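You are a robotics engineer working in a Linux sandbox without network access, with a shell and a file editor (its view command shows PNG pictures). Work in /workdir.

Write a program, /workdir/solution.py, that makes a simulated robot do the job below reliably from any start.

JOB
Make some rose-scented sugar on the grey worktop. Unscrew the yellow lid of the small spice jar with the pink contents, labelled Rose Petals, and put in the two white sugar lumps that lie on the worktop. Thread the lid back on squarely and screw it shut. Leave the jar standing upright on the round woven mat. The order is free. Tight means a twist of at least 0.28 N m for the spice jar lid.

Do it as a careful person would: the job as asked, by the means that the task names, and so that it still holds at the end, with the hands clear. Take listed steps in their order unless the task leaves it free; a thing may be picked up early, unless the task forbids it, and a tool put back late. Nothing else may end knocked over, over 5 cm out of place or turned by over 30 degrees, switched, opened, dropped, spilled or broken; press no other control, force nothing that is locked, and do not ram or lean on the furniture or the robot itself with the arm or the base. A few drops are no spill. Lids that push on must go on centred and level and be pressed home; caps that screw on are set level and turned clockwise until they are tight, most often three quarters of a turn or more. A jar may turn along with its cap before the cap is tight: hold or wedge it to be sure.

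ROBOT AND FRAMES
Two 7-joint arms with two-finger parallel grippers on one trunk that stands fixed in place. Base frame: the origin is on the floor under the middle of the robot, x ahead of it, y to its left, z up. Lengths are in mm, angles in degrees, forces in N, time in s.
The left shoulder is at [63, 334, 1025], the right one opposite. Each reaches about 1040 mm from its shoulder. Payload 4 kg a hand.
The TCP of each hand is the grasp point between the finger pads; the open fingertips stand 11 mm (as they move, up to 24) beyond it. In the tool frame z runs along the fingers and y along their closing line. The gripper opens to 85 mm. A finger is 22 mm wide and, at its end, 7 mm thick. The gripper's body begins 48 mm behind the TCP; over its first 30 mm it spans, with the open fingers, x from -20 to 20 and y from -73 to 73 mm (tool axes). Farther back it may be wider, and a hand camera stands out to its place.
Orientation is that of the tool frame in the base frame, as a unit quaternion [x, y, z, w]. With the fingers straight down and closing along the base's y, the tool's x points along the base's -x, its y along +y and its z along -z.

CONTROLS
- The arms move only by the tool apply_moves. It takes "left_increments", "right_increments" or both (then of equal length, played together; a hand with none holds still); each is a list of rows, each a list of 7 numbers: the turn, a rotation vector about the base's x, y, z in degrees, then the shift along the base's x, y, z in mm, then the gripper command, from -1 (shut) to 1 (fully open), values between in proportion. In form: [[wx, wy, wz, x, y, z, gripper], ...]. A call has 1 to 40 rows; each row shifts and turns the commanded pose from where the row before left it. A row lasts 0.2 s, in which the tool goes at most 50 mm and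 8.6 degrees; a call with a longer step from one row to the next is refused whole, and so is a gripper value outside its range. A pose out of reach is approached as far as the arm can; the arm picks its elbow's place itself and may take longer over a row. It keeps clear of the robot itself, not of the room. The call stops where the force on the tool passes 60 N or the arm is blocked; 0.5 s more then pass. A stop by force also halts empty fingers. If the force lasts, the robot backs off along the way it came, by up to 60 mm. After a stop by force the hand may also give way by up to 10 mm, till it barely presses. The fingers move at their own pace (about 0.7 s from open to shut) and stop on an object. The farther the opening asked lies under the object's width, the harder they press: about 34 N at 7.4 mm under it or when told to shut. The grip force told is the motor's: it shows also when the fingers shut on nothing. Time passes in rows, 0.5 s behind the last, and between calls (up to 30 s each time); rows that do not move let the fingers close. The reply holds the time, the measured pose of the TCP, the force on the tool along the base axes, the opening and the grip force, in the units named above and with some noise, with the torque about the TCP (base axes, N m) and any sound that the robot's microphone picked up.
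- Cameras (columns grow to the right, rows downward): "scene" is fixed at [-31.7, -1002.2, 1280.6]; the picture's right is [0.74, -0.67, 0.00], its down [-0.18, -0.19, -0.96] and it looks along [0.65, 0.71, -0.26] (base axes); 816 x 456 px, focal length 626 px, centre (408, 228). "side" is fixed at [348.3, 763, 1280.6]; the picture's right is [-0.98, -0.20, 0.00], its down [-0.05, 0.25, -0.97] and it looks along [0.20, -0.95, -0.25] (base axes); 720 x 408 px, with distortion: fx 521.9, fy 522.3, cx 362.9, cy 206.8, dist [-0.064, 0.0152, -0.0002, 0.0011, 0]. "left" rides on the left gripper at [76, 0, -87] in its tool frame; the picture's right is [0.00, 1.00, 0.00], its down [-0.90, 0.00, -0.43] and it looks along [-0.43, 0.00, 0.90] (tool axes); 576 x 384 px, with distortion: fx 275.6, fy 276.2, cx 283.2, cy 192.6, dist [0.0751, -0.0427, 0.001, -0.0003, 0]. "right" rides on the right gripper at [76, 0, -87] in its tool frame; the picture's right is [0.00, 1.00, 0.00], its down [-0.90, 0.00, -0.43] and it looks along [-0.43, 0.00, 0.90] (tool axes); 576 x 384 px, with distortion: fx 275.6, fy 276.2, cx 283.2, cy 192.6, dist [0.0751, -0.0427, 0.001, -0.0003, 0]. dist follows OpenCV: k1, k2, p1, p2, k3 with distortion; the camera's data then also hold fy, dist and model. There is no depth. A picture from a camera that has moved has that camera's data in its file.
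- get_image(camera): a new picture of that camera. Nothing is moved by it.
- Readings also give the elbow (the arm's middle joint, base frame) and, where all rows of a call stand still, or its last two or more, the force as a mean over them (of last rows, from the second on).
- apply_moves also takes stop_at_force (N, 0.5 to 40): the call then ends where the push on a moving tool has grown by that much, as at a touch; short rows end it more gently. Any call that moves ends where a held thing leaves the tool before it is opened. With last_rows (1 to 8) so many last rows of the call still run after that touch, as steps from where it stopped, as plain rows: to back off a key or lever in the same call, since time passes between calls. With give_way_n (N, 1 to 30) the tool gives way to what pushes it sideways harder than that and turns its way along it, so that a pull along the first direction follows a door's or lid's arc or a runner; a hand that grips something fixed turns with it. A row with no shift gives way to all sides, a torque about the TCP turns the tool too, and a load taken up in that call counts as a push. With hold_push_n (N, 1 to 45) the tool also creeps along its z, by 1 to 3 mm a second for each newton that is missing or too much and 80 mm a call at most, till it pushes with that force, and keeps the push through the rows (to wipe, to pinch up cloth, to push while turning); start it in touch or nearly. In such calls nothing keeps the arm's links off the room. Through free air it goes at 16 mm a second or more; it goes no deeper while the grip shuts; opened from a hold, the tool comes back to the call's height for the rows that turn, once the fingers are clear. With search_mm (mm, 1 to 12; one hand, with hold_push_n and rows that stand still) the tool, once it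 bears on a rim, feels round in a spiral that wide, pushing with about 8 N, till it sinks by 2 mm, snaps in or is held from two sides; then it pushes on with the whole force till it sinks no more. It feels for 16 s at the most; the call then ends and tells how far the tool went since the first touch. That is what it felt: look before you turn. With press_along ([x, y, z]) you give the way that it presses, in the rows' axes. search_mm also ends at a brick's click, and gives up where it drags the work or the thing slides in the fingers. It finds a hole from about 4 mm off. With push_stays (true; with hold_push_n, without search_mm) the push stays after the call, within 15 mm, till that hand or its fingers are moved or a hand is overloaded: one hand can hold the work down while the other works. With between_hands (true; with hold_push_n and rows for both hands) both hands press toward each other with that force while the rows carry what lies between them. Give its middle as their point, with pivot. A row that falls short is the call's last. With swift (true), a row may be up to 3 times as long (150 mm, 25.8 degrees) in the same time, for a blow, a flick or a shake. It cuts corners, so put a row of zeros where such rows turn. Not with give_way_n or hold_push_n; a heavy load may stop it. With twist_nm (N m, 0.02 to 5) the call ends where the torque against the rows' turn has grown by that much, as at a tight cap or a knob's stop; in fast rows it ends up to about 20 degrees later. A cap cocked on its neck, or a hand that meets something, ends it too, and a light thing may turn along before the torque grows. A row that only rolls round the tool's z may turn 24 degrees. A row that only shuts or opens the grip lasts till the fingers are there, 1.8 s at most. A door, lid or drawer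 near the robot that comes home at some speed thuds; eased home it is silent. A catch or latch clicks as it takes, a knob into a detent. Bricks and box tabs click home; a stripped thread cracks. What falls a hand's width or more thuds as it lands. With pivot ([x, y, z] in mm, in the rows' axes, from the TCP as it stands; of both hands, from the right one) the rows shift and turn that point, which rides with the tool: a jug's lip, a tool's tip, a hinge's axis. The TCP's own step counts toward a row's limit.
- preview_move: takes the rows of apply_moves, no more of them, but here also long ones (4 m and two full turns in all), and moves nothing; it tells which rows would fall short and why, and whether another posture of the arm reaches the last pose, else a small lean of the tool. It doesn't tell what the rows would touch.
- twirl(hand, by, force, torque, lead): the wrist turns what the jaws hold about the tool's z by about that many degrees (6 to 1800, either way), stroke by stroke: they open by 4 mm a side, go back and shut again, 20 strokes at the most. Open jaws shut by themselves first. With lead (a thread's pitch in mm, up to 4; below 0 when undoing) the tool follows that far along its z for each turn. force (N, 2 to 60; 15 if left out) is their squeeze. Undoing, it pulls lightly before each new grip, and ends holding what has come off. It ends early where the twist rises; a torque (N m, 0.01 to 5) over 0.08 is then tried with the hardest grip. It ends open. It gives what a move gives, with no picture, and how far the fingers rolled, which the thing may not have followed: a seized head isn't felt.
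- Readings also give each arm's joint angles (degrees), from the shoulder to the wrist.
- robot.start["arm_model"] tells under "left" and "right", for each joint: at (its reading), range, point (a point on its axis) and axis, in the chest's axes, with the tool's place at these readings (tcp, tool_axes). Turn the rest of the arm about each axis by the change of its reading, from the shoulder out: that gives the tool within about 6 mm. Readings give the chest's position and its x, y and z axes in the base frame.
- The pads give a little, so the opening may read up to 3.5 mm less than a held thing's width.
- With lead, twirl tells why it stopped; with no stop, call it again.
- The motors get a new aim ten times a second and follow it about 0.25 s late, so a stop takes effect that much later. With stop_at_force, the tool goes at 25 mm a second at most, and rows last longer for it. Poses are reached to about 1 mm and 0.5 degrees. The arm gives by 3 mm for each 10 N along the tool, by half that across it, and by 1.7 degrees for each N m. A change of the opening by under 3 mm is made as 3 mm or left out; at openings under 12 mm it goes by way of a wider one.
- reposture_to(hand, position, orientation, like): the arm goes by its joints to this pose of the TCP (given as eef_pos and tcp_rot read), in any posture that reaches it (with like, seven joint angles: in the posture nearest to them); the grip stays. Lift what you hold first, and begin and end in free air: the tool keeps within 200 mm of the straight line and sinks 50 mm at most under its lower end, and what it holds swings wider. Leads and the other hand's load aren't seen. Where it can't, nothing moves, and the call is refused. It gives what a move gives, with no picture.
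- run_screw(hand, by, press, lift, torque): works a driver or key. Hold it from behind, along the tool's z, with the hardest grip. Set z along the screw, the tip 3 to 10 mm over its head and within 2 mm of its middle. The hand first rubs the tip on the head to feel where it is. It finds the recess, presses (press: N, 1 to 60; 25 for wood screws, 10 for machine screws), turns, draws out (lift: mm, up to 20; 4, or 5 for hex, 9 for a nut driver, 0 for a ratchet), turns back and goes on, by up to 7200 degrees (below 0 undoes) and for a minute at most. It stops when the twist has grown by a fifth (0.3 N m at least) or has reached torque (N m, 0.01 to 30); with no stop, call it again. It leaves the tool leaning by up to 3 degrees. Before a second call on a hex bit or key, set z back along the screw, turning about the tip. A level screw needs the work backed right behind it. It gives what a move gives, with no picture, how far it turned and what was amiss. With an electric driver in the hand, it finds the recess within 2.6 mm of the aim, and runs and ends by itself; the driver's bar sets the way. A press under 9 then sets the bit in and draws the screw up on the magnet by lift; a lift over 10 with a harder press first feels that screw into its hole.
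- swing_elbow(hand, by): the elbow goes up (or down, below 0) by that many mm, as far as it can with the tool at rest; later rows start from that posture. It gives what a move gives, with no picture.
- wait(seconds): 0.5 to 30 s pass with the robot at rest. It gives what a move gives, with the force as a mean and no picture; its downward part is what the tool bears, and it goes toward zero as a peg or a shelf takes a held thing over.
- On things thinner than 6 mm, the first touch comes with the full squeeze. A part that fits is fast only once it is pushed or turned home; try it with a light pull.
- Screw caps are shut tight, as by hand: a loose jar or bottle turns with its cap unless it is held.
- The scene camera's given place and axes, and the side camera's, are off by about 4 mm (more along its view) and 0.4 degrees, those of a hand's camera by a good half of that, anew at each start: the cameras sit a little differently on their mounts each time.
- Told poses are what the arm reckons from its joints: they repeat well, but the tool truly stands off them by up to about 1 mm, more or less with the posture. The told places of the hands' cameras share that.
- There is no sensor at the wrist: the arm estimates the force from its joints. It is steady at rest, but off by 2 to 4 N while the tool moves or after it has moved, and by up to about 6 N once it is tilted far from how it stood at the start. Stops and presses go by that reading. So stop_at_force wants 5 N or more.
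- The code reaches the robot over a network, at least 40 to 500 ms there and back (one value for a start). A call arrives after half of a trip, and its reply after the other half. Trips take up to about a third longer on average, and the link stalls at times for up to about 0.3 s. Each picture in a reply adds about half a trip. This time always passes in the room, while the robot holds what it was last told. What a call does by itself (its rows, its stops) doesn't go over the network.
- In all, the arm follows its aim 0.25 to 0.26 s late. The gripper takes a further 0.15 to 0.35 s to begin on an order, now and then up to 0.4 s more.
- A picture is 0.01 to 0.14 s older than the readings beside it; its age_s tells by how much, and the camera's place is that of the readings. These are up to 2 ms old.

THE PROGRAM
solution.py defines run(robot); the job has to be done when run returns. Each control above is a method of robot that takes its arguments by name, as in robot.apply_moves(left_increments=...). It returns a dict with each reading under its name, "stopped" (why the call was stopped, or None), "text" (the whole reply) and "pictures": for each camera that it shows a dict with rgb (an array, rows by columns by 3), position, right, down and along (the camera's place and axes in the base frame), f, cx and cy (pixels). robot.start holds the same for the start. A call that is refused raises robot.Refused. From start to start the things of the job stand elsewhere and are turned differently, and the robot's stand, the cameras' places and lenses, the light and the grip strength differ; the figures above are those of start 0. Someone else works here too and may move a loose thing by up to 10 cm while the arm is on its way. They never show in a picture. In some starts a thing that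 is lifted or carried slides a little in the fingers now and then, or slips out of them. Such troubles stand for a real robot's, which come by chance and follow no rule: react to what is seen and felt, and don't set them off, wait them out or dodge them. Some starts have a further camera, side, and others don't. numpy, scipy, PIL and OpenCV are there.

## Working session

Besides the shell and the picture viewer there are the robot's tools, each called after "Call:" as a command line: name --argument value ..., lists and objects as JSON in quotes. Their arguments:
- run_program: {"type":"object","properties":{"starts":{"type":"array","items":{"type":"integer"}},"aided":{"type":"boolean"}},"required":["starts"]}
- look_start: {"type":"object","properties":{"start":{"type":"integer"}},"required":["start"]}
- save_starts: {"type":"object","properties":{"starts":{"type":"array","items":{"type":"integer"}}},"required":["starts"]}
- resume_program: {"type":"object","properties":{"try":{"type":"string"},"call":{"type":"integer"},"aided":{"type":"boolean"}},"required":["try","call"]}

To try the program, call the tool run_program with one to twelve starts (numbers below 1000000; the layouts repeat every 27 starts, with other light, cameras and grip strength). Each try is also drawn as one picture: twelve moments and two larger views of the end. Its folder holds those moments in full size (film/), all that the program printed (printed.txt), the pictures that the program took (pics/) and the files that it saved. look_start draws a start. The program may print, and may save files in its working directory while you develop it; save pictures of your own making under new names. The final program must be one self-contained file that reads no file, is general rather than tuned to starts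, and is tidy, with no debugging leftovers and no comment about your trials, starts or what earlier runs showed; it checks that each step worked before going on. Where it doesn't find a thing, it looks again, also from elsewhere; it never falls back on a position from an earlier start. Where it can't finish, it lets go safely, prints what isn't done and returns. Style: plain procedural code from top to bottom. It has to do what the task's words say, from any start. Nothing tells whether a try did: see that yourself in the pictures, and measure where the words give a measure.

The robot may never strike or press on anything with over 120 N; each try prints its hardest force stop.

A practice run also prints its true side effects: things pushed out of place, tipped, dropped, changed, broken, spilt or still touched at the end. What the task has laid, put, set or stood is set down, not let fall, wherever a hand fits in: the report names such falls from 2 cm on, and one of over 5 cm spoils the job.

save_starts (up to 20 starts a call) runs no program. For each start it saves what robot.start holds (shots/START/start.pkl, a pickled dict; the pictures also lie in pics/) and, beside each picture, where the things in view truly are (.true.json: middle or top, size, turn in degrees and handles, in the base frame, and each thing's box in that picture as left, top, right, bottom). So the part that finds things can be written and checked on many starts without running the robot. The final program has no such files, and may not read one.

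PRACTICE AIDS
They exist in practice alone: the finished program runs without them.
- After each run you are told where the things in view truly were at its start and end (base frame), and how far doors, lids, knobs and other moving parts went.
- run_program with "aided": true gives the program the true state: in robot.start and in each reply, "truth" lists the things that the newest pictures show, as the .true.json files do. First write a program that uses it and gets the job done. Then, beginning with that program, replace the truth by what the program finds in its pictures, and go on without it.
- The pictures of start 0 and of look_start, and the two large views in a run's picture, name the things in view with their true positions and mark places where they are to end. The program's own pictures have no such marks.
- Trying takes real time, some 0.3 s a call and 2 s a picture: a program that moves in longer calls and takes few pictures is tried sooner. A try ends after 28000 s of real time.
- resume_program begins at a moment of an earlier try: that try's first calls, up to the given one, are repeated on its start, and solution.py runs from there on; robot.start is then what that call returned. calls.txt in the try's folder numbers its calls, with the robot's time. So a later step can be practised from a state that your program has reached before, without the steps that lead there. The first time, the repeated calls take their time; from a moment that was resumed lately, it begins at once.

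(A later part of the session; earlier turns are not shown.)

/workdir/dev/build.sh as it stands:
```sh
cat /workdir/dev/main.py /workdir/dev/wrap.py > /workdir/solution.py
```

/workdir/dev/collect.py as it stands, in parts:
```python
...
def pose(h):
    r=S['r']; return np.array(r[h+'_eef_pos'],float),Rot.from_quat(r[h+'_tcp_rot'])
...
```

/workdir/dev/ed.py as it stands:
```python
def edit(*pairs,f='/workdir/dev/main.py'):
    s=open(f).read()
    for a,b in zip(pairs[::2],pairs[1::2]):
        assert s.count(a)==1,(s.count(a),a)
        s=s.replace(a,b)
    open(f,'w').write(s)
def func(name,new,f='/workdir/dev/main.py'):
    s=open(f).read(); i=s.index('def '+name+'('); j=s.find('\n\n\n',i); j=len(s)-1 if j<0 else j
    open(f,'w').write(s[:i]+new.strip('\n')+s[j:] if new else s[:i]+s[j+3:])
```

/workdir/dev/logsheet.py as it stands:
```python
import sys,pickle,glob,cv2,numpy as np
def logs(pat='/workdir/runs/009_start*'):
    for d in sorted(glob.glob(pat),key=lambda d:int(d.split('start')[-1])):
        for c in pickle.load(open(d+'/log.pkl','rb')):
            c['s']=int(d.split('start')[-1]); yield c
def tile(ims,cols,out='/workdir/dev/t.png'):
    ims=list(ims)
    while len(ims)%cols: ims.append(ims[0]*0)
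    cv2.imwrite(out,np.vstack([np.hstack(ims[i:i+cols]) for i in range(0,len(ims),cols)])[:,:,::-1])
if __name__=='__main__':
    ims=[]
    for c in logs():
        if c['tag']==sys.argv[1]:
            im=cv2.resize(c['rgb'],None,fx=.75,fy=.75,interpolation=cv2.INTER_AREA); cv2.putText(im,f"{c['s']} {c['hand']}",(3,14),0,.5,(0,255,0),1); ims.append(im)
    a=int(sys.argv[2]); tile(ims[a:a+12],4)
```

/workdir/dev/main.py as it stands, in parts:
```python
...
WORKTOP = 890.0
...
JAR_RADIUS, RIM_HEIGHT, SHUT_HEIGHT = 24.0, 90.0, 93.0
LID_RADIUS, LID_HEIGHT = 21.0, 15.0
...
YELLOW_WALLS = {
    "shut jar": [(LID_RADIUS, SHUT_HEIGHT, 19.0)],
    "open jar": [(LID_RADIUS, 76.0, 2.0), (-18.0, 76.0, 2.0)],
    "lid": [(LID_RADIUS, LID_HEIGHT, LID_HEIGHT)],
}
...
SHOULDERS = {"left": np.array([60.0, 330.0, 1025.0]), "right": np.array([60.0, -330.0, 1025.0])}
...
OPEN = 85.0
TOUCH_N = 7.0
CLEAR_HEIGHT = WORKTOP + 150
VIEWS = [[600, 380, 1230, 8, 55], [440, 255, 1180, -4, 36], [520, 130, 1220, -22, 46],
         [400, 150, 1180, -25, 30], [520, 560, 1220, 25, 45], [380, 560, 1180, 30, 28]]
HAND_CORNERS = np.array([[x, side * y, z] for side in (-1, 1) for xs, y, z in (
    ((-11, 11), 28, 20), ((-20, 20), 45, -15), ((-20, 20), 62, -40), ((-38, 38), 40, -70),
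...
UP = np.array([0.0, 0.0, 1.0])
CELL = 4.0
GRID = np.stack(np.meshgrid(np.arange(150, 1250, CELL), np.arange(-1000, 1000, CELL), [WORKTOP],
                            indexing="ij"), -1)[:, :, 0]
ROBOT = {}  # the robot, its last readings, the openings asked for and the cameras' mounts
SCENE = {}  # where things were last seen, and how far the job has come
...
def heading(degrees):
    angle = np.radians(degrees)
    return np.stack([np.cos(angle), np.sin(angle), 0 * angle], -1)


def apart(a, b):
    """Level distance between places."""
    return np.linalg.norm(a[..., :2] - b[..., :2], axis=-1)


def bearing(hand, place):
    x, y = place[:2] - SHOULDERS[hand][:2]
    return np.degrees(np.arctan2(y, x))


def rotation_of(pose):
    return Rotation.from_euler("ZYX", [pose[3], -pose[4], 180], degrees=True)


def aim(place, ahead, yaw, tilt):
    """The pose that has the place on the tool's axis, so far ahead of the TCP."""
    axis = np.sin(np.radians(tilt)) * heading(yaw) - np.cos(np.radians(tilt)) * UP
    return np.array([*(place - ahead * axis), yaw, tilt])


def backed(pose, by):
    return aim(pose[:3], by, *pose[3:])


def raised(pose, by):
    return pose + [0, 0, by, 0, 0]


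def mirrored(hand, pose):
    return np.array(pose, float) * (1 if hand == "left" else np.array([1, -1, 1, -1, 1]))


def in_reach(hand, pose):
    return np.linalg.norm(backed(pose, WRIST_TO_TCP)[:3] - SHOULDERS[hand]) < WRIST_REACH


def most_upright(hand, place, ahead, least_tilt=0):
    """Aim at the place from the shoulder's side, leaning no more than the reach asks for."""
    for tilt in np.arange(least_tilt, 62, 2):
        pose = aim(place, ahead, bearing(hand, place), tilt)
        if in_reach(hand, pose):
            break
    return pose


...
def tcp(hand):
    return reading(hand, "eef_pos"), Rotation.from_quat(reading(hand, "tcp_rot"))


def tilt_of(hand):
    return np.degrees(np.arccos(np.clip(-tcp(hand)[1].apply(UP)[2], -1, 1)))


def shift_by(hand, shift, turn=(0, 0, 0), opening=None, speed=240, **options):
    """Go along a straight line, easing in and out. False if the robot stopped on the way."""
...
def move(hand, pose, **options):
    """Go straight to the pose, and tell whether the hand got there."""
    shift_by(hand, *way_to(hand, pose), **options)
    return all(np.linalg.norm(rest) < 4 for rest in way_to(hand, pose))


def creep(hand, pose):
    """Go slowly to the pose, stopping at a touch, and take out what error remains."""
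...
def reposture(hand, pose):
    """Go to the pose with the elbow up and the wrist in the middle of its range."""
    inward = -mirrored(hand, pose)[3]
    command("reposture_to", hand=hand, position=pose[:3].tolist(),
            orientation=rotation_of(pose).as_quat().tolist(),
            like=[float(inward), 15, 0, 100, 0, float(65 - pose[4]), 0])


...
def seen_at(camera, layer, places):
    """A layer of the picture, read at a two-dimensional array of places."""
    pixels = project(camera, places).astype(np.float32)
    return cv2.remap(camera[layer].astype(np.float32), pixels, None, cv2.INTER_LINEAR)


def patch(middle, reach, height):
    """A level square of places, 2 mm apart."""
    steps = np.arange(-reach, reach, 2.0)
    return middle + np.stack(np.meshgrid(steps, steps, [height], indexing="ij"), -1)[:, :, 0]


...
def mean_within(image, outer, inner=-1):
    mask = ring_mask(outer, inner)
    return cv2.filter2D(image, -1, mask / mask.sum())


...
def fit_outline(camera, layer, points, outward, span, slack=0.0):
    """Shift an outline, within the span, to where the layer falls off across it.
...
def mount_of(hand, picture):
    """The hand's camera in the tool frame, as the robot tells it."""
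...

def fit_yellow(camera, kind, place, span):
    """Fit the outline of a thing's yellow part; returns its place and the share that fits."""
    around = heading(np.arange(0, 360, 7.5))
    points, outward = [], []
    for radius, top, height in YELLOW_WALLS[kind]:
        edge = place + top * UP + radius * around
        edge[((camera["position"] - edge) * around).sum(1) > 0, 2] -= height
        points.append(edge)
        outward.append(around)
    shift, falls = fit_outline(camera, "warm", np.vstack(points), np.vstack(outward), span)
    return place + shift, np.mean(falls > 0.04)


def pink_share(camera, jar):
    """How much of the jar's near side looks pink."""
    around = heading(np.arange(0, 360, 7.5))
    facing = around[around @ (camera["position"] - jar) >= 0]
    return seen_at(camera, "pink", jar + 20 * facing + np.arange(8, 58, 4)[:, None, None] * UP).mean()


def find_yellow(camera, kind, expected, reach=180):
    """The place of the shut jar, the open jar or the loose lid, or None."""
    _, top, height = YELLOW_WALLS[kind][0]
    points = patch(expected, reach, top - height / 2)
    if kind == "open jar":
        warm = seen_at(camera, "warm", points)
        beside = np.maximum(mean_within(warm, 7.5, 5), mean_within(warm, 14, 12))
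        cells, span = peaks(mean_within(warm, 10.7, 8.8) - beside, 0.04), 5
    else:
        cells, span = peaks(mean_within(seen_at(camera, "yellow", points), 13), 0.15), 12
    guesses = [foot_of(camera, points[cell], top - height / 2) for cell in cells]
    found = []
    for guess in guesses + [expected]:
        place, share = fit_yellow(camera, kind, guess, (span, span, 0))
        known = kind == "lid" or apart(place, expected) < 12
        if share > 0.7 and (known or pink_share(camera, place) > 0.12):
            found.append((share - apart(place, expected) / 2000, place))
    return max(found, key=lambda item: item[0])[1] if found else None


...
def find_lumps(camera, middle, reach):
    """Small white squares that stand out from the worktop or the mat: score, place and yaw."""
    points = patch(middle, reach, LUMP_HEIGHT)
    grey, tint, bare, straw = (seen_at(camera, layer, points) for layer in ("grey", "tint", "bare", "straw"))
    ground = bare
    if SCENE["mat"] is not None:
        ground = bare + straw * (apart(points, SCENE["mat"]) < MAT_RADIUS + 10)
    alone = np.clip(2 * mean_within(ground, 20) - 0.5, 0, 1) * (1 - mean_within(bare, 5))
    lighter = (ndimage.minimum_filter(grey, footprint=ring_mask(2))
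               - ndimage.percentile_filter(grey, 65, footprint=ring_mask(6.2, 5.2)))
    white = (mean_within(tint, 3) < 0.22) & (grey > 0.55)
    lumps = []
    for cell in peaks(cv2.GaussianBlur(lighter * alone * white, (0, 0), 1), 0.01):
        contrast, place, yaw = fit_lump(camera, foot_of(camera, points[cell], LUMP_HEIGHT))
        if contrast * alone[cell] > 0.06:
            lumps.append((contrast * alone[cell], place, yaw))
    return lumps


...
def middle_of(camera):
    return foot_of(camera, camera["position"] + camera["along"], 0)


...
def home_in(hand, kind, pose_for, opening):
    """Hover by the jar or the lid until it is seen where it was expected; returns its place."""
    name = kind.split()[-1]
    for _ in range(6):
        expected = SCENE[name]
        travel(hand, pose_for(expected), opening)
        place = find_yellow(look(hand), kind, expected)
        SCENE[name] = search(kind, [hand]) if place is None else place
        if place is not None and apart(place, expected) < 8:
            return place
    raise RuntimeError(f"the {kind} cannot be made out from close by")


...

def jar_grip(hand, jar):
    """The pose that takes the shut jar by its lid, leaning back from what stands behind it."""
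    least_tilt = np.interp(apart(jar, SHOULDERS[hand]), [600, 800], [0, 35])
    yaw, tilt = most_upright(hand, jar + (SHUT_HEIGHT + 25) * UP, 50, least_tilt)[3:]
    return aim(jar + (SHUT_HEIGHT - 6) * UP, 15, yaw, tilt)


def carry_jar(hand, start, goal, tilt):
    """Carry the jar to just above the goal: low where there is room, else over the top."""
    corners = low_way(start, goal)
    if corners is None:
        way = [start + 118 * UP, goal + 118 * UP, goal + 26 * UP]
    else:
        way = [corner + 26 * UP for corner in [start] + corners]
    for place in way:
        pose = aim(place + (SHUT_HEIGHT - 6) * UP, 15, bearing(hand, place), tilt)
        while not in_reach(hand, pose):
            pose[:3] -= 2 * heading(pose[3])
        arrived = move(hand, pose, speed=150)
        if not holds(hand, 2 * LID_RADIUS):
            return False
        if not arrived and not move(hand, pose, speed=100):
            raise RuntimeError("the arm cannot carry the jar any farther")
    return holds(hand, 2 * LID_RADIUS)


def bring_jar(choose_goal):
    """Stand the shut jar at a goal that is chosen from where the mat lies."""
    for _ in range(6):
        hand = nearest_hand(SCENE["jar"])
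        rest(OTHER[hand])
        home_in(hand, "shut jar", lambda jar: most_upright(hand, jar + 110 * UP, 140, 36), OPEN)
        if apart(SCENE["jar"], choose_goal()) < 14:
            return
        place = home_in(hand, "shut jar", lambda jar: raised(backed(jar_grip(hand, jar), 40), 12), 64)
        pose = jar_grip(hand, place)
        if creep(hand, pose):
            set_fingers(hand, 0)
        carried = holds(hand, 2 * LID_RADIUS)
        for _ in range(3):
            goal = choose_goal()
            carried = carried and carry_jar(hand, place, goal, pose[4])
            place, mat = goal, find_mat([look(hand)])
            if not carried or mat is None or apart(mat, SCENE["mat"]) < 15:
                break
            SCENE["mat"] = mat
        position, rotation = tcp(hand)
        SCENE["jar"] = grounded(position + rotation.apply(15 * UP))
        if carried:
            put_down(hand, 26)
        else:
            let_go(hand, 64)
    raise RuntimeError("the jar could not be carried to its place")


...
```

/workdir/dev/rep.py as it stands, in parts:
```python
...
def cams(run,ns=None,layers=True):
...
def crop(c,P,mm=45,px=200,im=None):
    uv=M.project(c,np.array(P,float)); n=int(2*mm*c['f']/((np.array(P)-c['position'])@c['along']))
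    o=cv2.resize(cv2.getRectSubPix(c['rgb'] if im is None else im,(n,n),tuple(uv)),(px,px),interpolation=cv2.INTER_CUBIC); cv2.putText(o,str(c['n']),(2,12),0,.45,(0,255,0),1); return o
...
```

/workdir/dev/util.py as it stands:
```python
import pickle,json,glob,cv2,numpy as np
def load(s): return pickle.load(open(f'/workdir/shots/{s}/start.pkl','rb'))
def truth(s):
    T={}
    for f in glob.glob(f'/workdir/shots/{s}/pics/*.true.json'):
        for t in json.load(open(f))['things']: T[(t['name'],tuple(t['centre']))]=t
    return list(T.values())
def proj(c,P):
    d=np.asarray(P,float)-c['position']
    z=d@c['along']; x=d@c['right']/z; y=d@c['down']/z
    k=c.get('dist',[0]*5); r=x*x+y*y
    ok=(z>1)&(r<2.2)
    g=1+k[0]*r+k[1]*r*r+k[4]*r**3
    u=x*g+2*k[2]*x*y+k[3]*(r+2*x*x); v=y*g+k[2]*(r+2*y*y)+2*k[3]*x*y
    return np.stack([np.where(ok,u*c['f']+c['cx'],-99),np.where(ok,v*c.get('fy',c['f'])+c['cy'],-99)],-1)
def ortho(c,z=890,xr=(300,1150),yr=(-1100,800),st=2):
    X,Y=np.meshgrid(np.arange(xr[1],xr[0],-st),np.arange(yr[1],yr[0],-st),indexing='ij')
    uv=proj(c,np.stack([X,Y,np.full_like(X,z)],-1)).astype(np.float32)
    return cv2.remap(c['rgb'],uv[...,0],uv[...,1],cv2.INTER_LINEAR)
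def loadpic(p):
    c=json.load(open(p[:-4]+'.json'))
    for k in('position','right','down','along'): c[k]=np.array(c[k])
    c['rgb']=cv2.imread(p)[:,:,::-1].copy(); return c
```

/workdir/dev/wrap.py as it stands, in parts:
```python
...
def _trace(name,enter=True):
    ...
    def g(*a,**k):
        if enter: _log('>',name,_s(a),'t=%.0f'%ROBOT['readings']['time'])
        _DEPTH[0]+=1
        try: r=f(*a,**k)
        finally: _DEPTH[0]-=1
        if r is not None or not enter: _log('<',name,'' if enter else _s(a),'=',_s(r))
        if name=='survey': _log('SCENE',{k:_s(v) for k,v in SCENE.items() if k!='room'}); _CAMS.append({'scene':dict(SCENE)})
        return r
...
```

```bash
cd /workdir/dev; cat > cover.py <<'E'
from util import *
import main as M
from scipy import ndimage
st=load(0); M.ROBOT['readings']=st; mt=M.mount_of('left',st['pictures']['left'])
import rep
c=rep.cams('011_start64',[28],False)[28]; fing=(c['rgb'].mean(2)<45); fing[:235]=0; fing[345:]=1
ok=(ndimage.distance_transform_edt(np.pad(~fing,1))[1:-1,1:-1]>16).astype(np.float32)
def cam(pose):
    R=M.rotation_of(pose); c=dict(mt); c['position']=pose[:3]+R.apply(mt['position'])
    for n in('right','down','along'): c[n]=R.apply(mt[n])
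    c['ok']=ok; return c
def cov(v):
    o=0
    for h in('left','right'):
        c=cam(M.mirrored(h,v)); P=M.GRID+15*M.UP
        o=o+(M.seen_at(c,'ok',P)>.5)*(np.linalg.norm(P-c['position'],axis=-1)<620)
    return o
if __name__=='__main__':
    L=np.array([t['centre'] for s in range(27) for t in truth(s) if t['name']=='sugar lump'])
    V2=[[600, 380, 1230, 8, 55], [440, 255, 1180, -4, 36], [310, 400, 1160, 15, 22], [520, 130, 1220, -22, 46], [350, 110, 1160, -35, 22],[520, 560, 1220, 25, 45], [300, 590, 1160, 45, 24]]
    ims=[]
    for V in (M.VIEWS[:2],M.VIEWS,V2):
        n=sum(cov(v) for v in V); im=np.array([[0,0,0],[200,60,0],[90,90,0],[0,110,0],[0,160,60]],np.uint8)[np.minimum(n,4)]
        for p in L: cv2.circle(im,(int((p[1]+1000)/4),int((p[0]-150)/4)),2,(255,255,255),-1)
        ims.append(im[::-1,::-1].copy())
    rep.tile(ims,3)
E
python cover.py
```

```text
(no output)
```

View /workdir/dev/t.png

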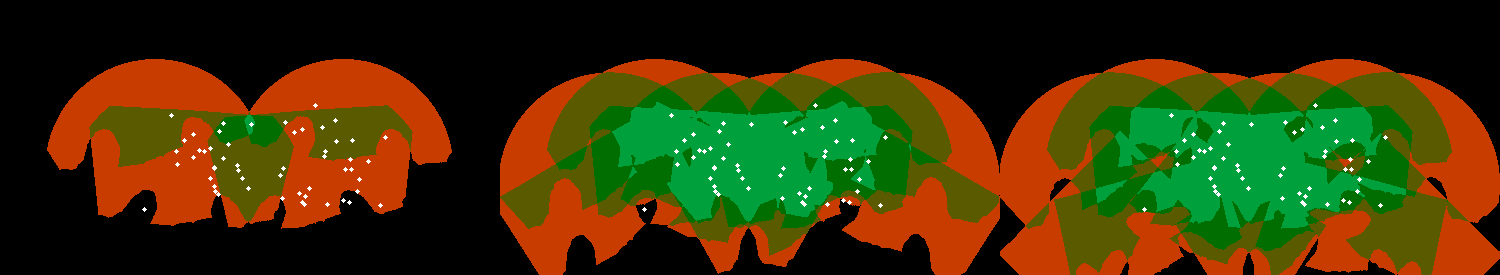

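```bash
cd /workdir/dev; cat > /tmp/a.py <<'E'
import sys; sys.path.insert(0,'/workdir/dev')
from cover import *
G=M.GRID; d=np.minimum(*[M.apart(G,s) for s in M.SHOULDERS.values()])
reg=(G[...,0]>330)&(G[...,0]<950)&(abs(G[...,1])<650)&(d<880)&(d>290)
C=[]
for b in range(-45,46,10):
  for r in range(260,600,40):
    for t in (22,30,38,46):
        p=M.SHOULDERS['left']+r*M.heading(b); v=[round(p[0]/10)*10,round(p[1]/10)*10,1180 if t<40 else 1220,b,t]
        if v[1]<110 or r-310*np.sin(np.radians(t))<140 or not M.in_reach('left',np.array(v,float)) or v[0]>560: continue
        C.append((v,cov(v)[reg]))
base=sum(cov(v)[reg] for v in M.VIEWS[:2]); print(len(C))
f=lambda n:(0.15**n).mean()
rng=np.random.default_rng(0); best=None
for it in range(6):
    S=list(rng.integers(len(C),size=4))
    for _ in range(4):
        for i in range(4):
            n=base+sum(C[j][1] for k,j in enumerate(S) if k!=i); S[i]=int(np.argmin([f(n+c[1]) for c in C]))
    n=base+sum(C[j][1] for j in S); print(f(n),[(n==k).mean().round(3) for k in range(4)],[C[j][0] for j in S],[round(f(base+C[j][1]),3) for j in S])
E
python /tmp/a.py
```

```text
209
0.0042638285673850754 [np.float64(0.0), np.float64(0.002), np.float64(0.104), np.float64(0.412)] [[360, 360, 1180, 5, 22], [560, 370, 1180, 5, 38], [360, 300, 1180, -5, 22], [560, 290, 1180, -5, 38]] [np.float64(0.083), np.float64(0.148), np.float64(0.081), np.float64(0.15)]
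0.0042638285673850754 [np.float64(0.0), np.float64(0.002), np.float64(0.104), np.float64(0.412)] [[560, 370, 1180, 5, 38], [560, 290, 1180, -5, 38], [360, 360, 1180, 5, 22], [360, 300, 1180, -5, 22]] [np.float64(0.148), np.float64(0.15), np.float64(0.083), np.float64(0.081)]
0.0042638285673850754 [np.float64(0.0), np.float64(0.002), np.float64(0.104), np.float64(0.412)] [[360, 300, 1180, -5, 22], [560, 290, 1180, -5, 38], [360, 360, 1180, 5, 22], [560, 370, 1180, 5, 38]] [np.float64(0.081), np.float64(0.15), np.float64(0.083), np.float64(0.148)]
0.0042638285673850754 [np.float64(0.0), np.float64(0.002), np.float64(0.104), np.float64(0.412)] [[560, 290, 1180, -5, 38], [360, 360, 1180, 5, 22], [560, 370, 1180, 5, 38], [360, 300, 1180, -5, 22]] [np.float64(0.15), np.float64(0.083), np.float64(0.148), np.float64(0.081)]
0.0042638285673850754 [np.float64(0.0), np.float64(0.002), np.float64(0.104), np.float64(0.412)] [[360, 300, 1180, -5, 22], [560, 290, 1180, -5, 38], [360, 360, 1180, 5, 22], [560, 370, 1180, 5, 38]] [np.float64(0.081), np.float64(0.15), np.float64(0.083), np.float64(0.148)]
0.0042638285673850754 [np.float64(0.0), np.float64(0.002), np.float64(0.104), np.float64(0.412)] [[560, 370, 1180, 5, 38], [560, 290, 1180, -5, 38], [360, 360, 1180, 5, 22], [360, 300, 1180, -5, 22]] [np.float64(0.148), np.float64(0.15), np.float64(0.083), np.float64(0.081)]
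```

```bash
cd /workdir/dev; cat > idx.py <<'E'
"""index of looks in traces: (run,n,stack,truth,next lines)"""
import glob,re,ast
def looks(pat):
    for d in sorted(glob.glob('/workdir/runs/'+pat)):
        try: L=open(d+'/trace.txt').read().split('\n')
        except: continue
        st=[]; T=None
        for i,l in enumerate(L):
            s=l.strip(); ind=(len(l)-len(l.lstrip()))//2
            if s.startswith('>'): st=st[:ind]+[s[2:].split(' t=')[0]]
            elif s.startswith('TRUTH'): T=ast.literal_eval(s[6:])
            elif re.match(r'#\d+ look',s): yield d.split('/')[-1],int(s.split()[0][1:]),st[:ind],T; T=None
E
cat > /tmp/b.py <<'E'
import sys; sys.path.insert(0,'/workdir/dev')
from rep import *; from idx import looks
ims=[]; last=None
for run,n,st,T in looks('011*'):
    if st[-1].startswith('drop_lump') and any(t[0]=='lump' and t[1][2]>1000 for t in T):
        c=cams(run,[n],False)[n]; ims.append(crop(c,c['tcp']+c['R']@[0,0,20],26,200))
tile(ims,8)
E
python /tmp/b.py
```

```text
(no output)
```

View /workdir/dev/t.png

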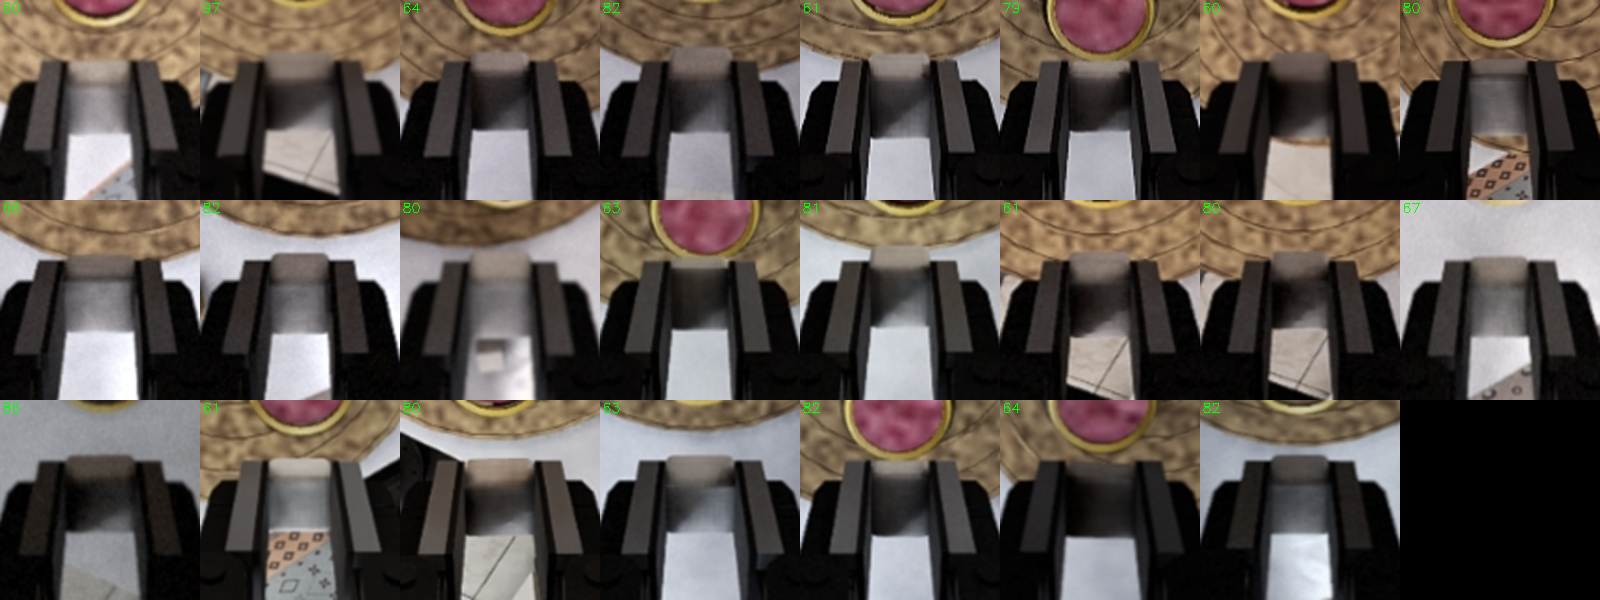

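```bash
cd /workdir/dev; cat > /tmp/b.py <<'E'
import sys,re; sys.path.insert(0,'/workdir/dev')
from rep import *; import glob,ast
ims=[]; tp=[]
for d in sorted(glob.glob('/workdir/runs/01[01]*')):
    run=d.split('/')[-1]; T={}; t=None
    for l in open(d+'/trace.txt'):
        s=l.strip()
        if s.startswith('TRUTH'): t=ast.literal_eval(s[6:])
        m=re.match(r'#(\d+) look',s)
        if m: T[int(m[1])]=t
        m=re.match(r'< find_lumps \(cam(\d+).*, (\d+)\) = (.*)',s)
        if m and T[int(m[1])] is not None:
            n=int(m[1])
            for sc,p in re.findall(r'\(([\d.]+), \[([^\]]*)\]',m[3]):
                p=np.array(p.split(),float); e=min([np.linalg.norm(p[:2]-x[1][:2]) for x in T[n] if x[0]=='lump']+[999])
                if e>15:
                    c=cams(run,[n],False)[n]; o=crop(c,p+[0,0,15],60,160); cv2.putText(o,f'{run[-2:]} {sc} {p[0]:.0f},{p[1]:.0f}',(2,155),0,.4,(255,0,0),1); ims.append(o)
                else: tp.append((float(sc),int(m[2])))
tp=np.array(tp); print(np.percentile(tp[tp[:,1]==500,0],[0,5,10,25,50]),np.percentile(tp[tp[:,1]<500,0],[0,5,10,25,50]),len(ims))
tile(ims,10)
E
python /tmp/b.py
```

```text
[0.06 0.1  0.13 0.16 0.23] [0.07 0.09 0.17 0.25 0.33] 18
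```

View /workdir/dev/t.png

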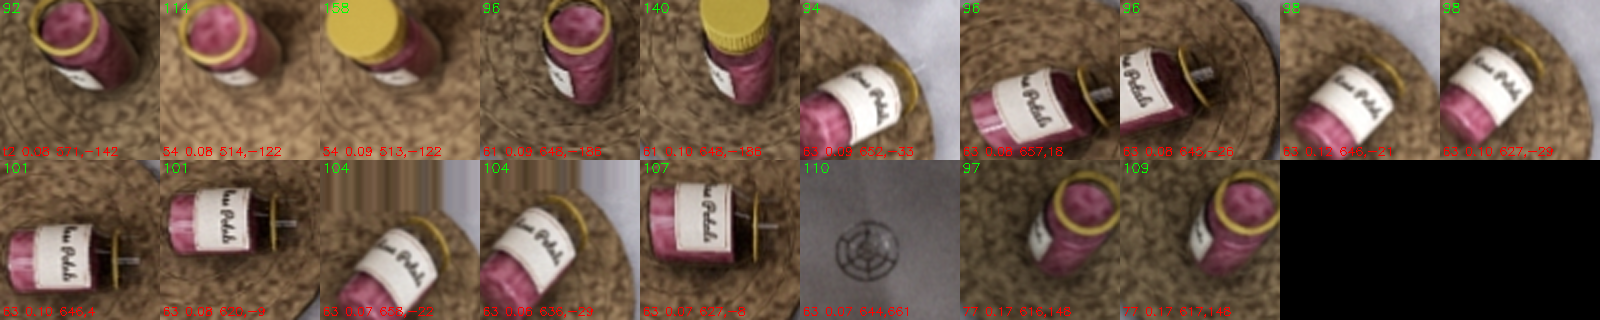

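```bash
cd /workdir/dev; cat > /tmp/e.py <<'E'
import sys; sys.path.insert(0,'/workdir/dev')
from ed import *
edit('''CLEAR_HEIGHT = WORKTOP + 150
VIEWS = [[600, 380, 1230, 8, 55], [440, 255, 1180, -4, 36], [520, 130, 1220, -22, 46],
         [400, 150, 1180, -25, 30], [520, 560, 1220, 25, 45], [380, 560, 1180, 30, 28]]
''','''CLEAR_HEIGHT, SWING_HEIGHT = WORKTOP + 150, WORKTOP + 250
VIEWS = [[600, 380, 1230, 8, 55], [440, 255, 1180, -4, 36], [360, 360, 1180, 5, 22],
         [520, 130, 1220, -22, 46], [560, 370, 1180, 5, 38], [355, 285, 1180, -8, 22],
         [450, 560, 1200, 30, 38]]
''',
'''    grey, tint, bare, straw = (seen_at(camera, layer, points) for layer in ("grey", "tint", "bare", "straw"))
''','''    grey, tint, bare, straw, pink = (seen_at(camera, layer, points)
                                     for layer in ("grey", "tint", "bare", "straw", "pink"))
''',
'''    white = (mean_within(tint, 3) < 0.22) & (grey > 0.55)
''','''    white = (mean_within(tint, 3) < 0.22) & (grey > 0.55) & (mean_within(pink, 13) < 0.02)
''')
func('travel','''
def swing(hand, pose):
    """Rise well clear of the worktop, then go by the joints to above the pose."""
    shift_by(hand, max(0, SWING_HEIGHT - tcp(hand)[0][2]) * UP)
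    reposture(hand, within_reach(hand, raised(pose, max(0, SWING_HEIGHT - pose[2]))))


def travel(hand, pose, opening=OPEN):
    """Bring an empty hand to a pose in free air; by its joints where the wrist must bend over."""
    if (tilt_of(hand) > 65) != (pose[4] > 65):
        swing(hand, pose)
    if not move(hand, pose, opening=opening):
        swing(hand, pose)
        if not move(hand, pose):
            raise RuntimeError(f"the {hand} hand cannot get to {np.round(pose[:3])}")
''')
edit('''def most_upright(''','''def within_reach(hand, pose):
    """The pose, drawn toward the shoulder as far as the reach asks for."""
    while not in_reach(hand, pose):
        pose = pose - [*(2 * heading(bearing(hand, pose))), 0, 0]
    return pose


def most_upright(''',
'''        pose = aim(place + (SHUT_HEIGHT - 6) * UP, 15, bearing(hand, place), tilt)
        while not in_reach(hand, pose):
            pose[:3] -= 2 * heading(pose[3])
''','''        pose = within_reach(hand, jar_grip(hand, place, tilt))
''',
'''    while not in_reach(hand, pose):
        pose[:3] -= 2 * heading(bearing(hand, position))
    move(hand, pose, speed=150)
''','''    move(hand, within_reach(hand, pose), speed=150)
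''')
func('jar_grip','''
def jar_grip(hand, jar, tilt):
    """The pose that holds the shut jar by its lid."""
    return aim(jar + (SHUT_HEIGHT - 6) * UP, 15, bearing(hand, jar), tilt)


def jar_tilt(hand, jar):
    """How far the hand must lean to reach the jar and keep off what stands behind it."""
    least_tilt = np.interp(apart(jar, SHOULDERS[hand]), [600, 800], [0, 35])
    return most_upright(hand, jar + (SHUT_HEIGHT + 25) * UP, 50, least_tilt)[4]
''')
edit('''        place = home_in(hand, "shut jar", lambda jar: raised(backed(jar_grip(hand, jar), 40), 12), 64)
        pose = jar_grip(hand, place)
        if creep(hand, pose):
''','''        tilt = max(jar_tilt(hand, SCENE["jar"]), jar_tilt(hand, choose_goal()))
        place = home_in(hand, "shut jar",
                        lambda jar: raised(backed(jar_grip(hand, jar, tilt), 40), 12), 64)
        if creep(hand, jar_grip(hand, place, tilt)):
''','carry_jar(hand, place, goal, pose[4])','carry_jar(hand, place, goal, tilt)',
'        travel(hand, pose_for(expected), opening)','        travel(hand, within_reach(hand, pose_for(expected)), opening)')
func('fit_yellow','''
def fit_yellow(camera, kind, place, span):
    """Fit the edges of a thing's yellow part; returns its place and the share that fits."""
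    around = heading(np.arange(0, 360, 7.5))
    upper, outer = [], []
    for radius, top, height in YELLOW_WALLS[kind]:
        edge = place + top * UP + radius * around
        wall_shows = ((camera["position"] - edge) * around).sum(1, keepdims=True) > 0
        upper.append(edge)
        outer.append(edge - wall_shows * height * UP)
    outward = np.tile(around, (2 * len(upper), 1))
    shift, falls = fit_outline(camera, "warm", np.vstack(upper + outer), outward, span)
    return place + shift, np.mean(falls.reshape(2, -1).max(0) > 0.04)
''')
E
cp main.py old_main.py; python /tmp/e.py
cat > tfit.py <<'E'
import sys,re,glob,ast; from rep import *; import old_main as O
from multiprocessing import Pool
def one(d):
    run=d.split('/')[-1]; T={}; t=None; J=[]; out=[]
    for l in open(d+'/trace.txt'):
        s=l.strip()
        if s.startswith('TRUTH'): t=ast.literal_eval(s[6:])
        m=re.match(r'#(\d+) look',s)
        if m: T[int(m[1])]=t
        m=re.match(r'< find_yellow \(cam(\d+), ([a-z ]+), \[([^\]]*)\](, \d+)?\)',s)
        if m: J.append((int(m[1]),m[2],np.array(m[3].split(),float),550 if m[4] else 180))
    C=cams(run,[j[0] for j in J]); O.SCENE.update(M.SCENE)
    for n,kind,p,r in J:
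        c=C[n]; row=[run,n,kind+('-far' if r>200 else '-t%d'%(np.degrees(np.arccos(-c['R'][2,2]))//30*30))]
        for X in(O,M):
            f=X.find_yellow(c,kind,p,r)
            if f is None: row+=[np.nan,np.nan]
            else: row+=[min([np.linalg.norm(f[:2]-x[1][:2]) for x in T[n] if x[0].strip()==kind[-3:]]+[99]),X.fit_yellow(c,kind,f,(1,1,0))[1]]
        out.append(row)
    return out
if __name__=='__main__':
    R=sum(Pool(8).map(one,sorted(glob.glob('/workdir/runs/'+sys.argv[1]))),[])
    for k in sorted({r[2] for r in R}):
        a=np.array([r[3:] for r in R if r[2]==k]); print(k,len(a),'found',(~np.isnan(a)).sum(0)[::2],'err',np.nanmean(a,0)[::2],np.nanmax(a,0)[::2],'share min',np.nanmin(a,0)[1::2])
    print([r for r in R if r[5]>8])
E
nproc; time python tfit.py '011*'
```

```text
2
lid-far 16 found [8 8] err [1.49 1.12] [3.38 3.22] share min [1. 1.]
lid-t0 29 found [21 29] err [1.1  1.05] [1.8  1.89] share min [0.71 1.  ]
open jar-far 60 found [14 14] err [1.62 1.82] [3.28 3.2 ] share min [1.   0.99]
open jar-t0 33 found [31 31] err [0.72 0.79] [1.34 1.39] share min [0.94 0.93]
open jar-t60 11 found [11 11] err [0.64 0.66] [1.84 1.44] share min [1. 1.]
shut jar-far 65 found [23 23] err [2.3  2.28] [5.74 5.59] share min [1. 1.]
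shut jar-t0 17 found [17 17] err [0.77 0.74] [1.4  1.32] share min [0.88 1.  ]
shut jar-t30 38 found [38 38] err [0.87 0.88] [2.37 2.63] share min [1. 1.]
shut jar-t60 12 found [12 12] err [0.79 0.82] [2.08 2.13] share min [0.96 1.  ]
[]
real	0m24.609s
user	0m42.062s
sys	0m3.838s
```

```bash
cd /workdir/dev; cat > /tmp/b.py <<'E'
import sys,re; sys.path.insert(0,'/workdir/dev')
from rep import *; from idx import looks
from multiprocessing import Pool
import glob
fo=M.fit_outline; last=[None]
def f2(*a,**k):
    r=fo(*a,**k); last[0]=r[1]; return r
M.fit_outline=f2
def one(run):
    L=[x for x in looks(run) if x[2][-1].startswith(('survey','search'))]; C=cams(run,[x[1] for x in L]); out=[]
    for _,n,st,T in L:
        c=C[n]; p=M.find_yellow(c,'lid',M.middle_of(c),550)
        if p is not None:
            M.fit_yellow(c,'lid',p,(1,1,0)); f=last[0].reshape(2,-1).max(0)
            e=min([np.linalg.norm(p[:2]-x[1][:2]) for x in T if x[0]==' lid' and x[1][2]<920]+[999])
            out.append((e<10,run[-2:],n,p[:2].round(),round(np.mean(f>0.3*f.max()),2),round(float(M.seen_at(c,'yellow',M.patch(p,12,15)).mean()),2)))
    return out
R=sum(Pool(2).map(one,[d.split('/')[-1] for d in glob.glob('/workdir/runs/01[01]*')]),[])
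for r in R:
    if not r[0]: print(*r)
a=np.array([r[-2:] for r in R if r[0]]); print(len(a),np.sort(a,0)[:4])
E
python /tmp/b.py
```

```text
False t5 6 [1021. -611.] 0.67 0.96
False t5 83 [1044. -443.] 0.58 1.0
False t5 103 [1029. -585.] 0.65 1.0
False t5 107 [ 536. -238.] 0.81 0.28
False 13 6 [ 951. -273.] 0.69 1.0
False 13 129 [ 949. -273.] 0.73 1.0
False 72 6 [1011. -441.] 0.62 1.0
False 72 98 [1012. -442.] 0.62 1.0
False 72 143 [1010. -439.] 0.58 1.0
False 72 145 [ 595. -125.] 0.6 1.0
False 72 147 [601.  13.] 0.75 1.0
False 72 194 [1011. -440.] 0.6 1.0
False 72 198 [783. 105.] 0.62 1.0
False 64 4 [983. 455.] 0.71 0.81
False 64 6 [1301. -338.] 0.69 1.0
False 64 12 [1022.  195.] 0.67 1.0
False 64 24 [995. 409.] 0.71 1.0
False 64 90 [980. 454.] 0.77 0.32
False 64 92 [1299. -341.] 0.71 1.0
False 64 98 [1102.  372.] 0.67 1.0
False 64 155 [1122.  329.] 0.71 1.0
False 64 158 [1300. -338.] 0.71 1.0
False 64 160 [609. 513.] 0.58 1.0
False 62 6 [1014. -301.] 0.73 1.0
False 62 92 [1015. -302.] 0.71 1.0
False 62 148 [1014. -301.] 0.73 1.0
False 62 150 [608. -22.] 0.65 1.0
False 62 152 [606. 125.] 0.83 1.0
False 63 6 [ 970. -398.] 0.65 1.0
False 63 92 [ 969. -397.] 0.71 1.0
False 63 112 [ 988. -353.] 0.67 1.0
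False 71 6 [ 853. -442.] 0.54 1.0
False 71 136 [ 862. -627.] 0.58 1.0
False 61 6 [ 823. -730.] 0.52 1.0
False 61 136 [1039. -438.] 0.56 1.0
False 58 6 [ 882. -688.] 0.62 1.0
False 58 94 [ 872. -503.] 0.65 1.0
False 58 106 [ 882. -688.] 0.6 1.0
False 58 149 [ 882. -688.] 0.65 1.0
False t2 6 [ 888. -358.] 0.71 1.0
False t2 88 [1026. -438.] 0.6 1.0
False t2 132 [1026. -438.] 0.71 1.0
False t2 136 [ 632. -114.] 0.71 1.0
False 75 6 [ 956. -328.] 0.67 1.0
False 75 93 [1067. -244.] 0.67 1.0
False 75 138 [1067. -244.] 0.6 1.0
False 75 142 [644.  35.] 0.81 1.0
False 77 6 [ 956. -279.] 0.69 1.0
False 77 95 [ 957. -280.] 0.75 1.0
False 77 107 [ 957. -281.] 0.71 1.0
False 54 6 [ 955. -375.] 0.71 1.0
False 54 154 [ 954. -375.] 0.73 1.0
False 70 6 [1082. -436.] 0.6 1.0
False 70 151 [1082. -435.] 0.6 1.0
False 70 155 [ 716. -187.] 0.67 1.0
False 76 6 [1045. -420.] 0.67 1.0
False 76 138 [ 963. -676.] 0.62 1.0
False 76 142 [ 710. -218.] 0.65 1.0
43 [[0.81 0.19]
 [0.83 0.2 ]
 [0.85 0.21]
 [1.   0.21]]
```

```bash
cd /workdir/dev; python - <<'E'
s=open('/tmp/b.py').read()
s=s.replace("out.append((e<10,run[-2:],n,p[:2].round(),round(np.mean(f>0.3*f.max()),2),round(float(M.seen_at(c,'yellow',M.patch(p,12,15)).mean()),2)))",
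"""A=M.heading(np.arange(0,360,7.5)); w=M.seen_at(c,'warm',p+15*M.UP+np.array([12,24,25])[:,None,None]*A); ti=M.seen_at(c,'tint',M.patch(p,12,15)).mean()
            hsv=cv2.cvtColor(crop(c,p+[0,0,15],10,30),cv2.COLOR_RGB2HSV)[20,20]
            out.append((e<10,np.median(w[0]),np.median(w[1])/np.median(w[0]),np.median(w[2])/np.median(w[0]),ti,M.seen_at(c,'yellow',M.patch(p,12,15)).mean(),crop(c,p+[0,0,15],50,100)))""")
s=s[:s.index('for r in R:')]+"""
for k in (0,1):
    a=np.array([r[1:-1] for r in R if r[0]==k]); print(k,len(a)); print(np.sort(a,0)[[0,1,2,-3,-2,-1]].T)
R.sort(key=lambda r:r[5]); tile([r[-1] for r in R[:12]],12); print([(int(r[0]),round(float(r[4]),2)) for r in R[:12]])
"""
open('/tmp/b.py','w').write(s)
E
python /tmp/b.py
```

```text
0 58
[[0.27 0.43 0.43 0.63 0.63 0.64]
 [0.07 0.33 0.33 0.82 0.82 0.82]
 [0.02 0.25 0.26 0.71 0.71 0.73]
 [0.31 0.45 0.45 0.69 0.69 0.71]
 [0.28 0.32 0.81 1.   1.   1.  ]]
1 43
[[ 0.28  0.29  0.3   0.6   0.6   0.61]
 [ 0.04  0.04  0.04  0.11  0.11  0.12]
 [-0.01 -0.    0.    0.05  0.06  0.07]
 [ 0.23  0.23  0.25  0.68  0.69  0.71]
 [ 0.19  0.2   0.21  1.    1.    1.  ]]
[(1, 0.23), (1, 0.26), (1, 0.25), (1, 0.23), (1, 0.26), (0, 0.31), (0, 0.45), (0, 0.45), (0, 0.63), (0, 0.55), (0, 0.61), (0, 0.62)]
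```

View /workdir/dev/t.png

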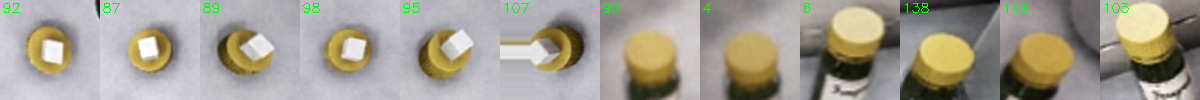

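```bash
cd /workdir/dev; cat > /tmp/e.py <<'E'
import sys; sys.path.insert(0,'/workdir/dev')
from ed import *
edit('''def find_yellow(''','''def lies_low(camera, lid):
    """Whether a lid looks no larger than a loose one would: those on jars are nearer."""
    rings = lid + LID_HEIGHT * UP + np.array([15, 24, 42])[:, None, None] * AROUND
    inside, beside, ground = np.median(seen_at(camera, "warm", rings), axis=1)
    return inside > 0.2 and beside - ground < 0.22 * (inside - ground)


def find_yellow(''',
'''        known = kind == "lid" or apart(place, expected) < 12
        if share > 0.7 and (known or pink_share(camera, place) > 0.12):
''','''        is_ours = lies_low(camera, place) if kind == "lid" else pink_share(camera, place) > 0.12
        if share > 0.7 and (is_ours or apart(place, SCENE[kind[-3:]]) < 12):
''',
'''    around = heading(np.arange(0, 360, 7.5))
    upper, outer = [], []''','''    upper, outer = [], []''',
'radius * around','radius * AROUND','edge) * around','edge) * AROUND','np.tile(around','np.tile(AROUND',
'''    around = heading(np.arange(0, 360, 7.5))
    facing = around[around @ (camera["position"] - jar) >= 0]
    return seen_at(camera, "pink", jar + 20 * facing + np.arange(8, 58, 4)[:, None, None] * UP).mean()
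''','''    facing = AROUND[AROUND @ (camera["position"] - jar) >= 0]
    heights = np.arange(8, 58, 4)[:, None, None]
    return seen_at(camera, "pink", jar + 20 * facing + heights * UP).mean()
''',
'CELL = 4.0\n','AROUND = np.array([[np.cos(angle), np.sin(angle), 0] for angle in np.arange(48) * np.pi / 24])\nCELL = 4.0\n',
'(is_ours or apart(place, SCENE[kind[-3:]]) < 12)','(is_ours or apart(place, expected) < 12)')
edit("if k!='room'","if 'room' not in k",f='/workdir/dev/wrap.py')
E
python /tmp/e.py; python tfit.py '011*'; sh build.sh; cat build.sh
```

```text
lid-far 16 found [8 8] err [1.49 1.12] [3.38 3.22] share min [1. 1.]
lid-t0 29 found [21 29] err [1.1  1.05] [1.8  1.89] share min [0.71 1.  ]
open jar-far 60 found [14 14] err [1.62 1.82] [3.28 3.2 ] share min [1.   0.99]
open jar-t0 33 found [31 31] err [0.72 0.79] [1.34 1.39] share min [0.94 0.93]
open jar-t60 11 found [11 11] err [0.64 0.66] [1.84 1.44] share min [1. 1.]
shut jar-far 65 found [23 23] err [2.3  2.28] [5.74 5.59] share min [1. 1.]
shut jar-t0 17 found [17 17] err [0.77 0.74] [1.4  1.32] share min [0.88 1.  ]
shut jar-t30 38 found [38 38] err [0.87 0.88] [2.37 2.63] share min [1. 1.]
shut jar-t60 12 found [12 12] err [0.79 0.82] [2.08 2.13] share min [0.96 1.  ]
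[]
cat /workdir/dev/main.py /workdir/dev/wrap.py > /workdir/solution.py
```

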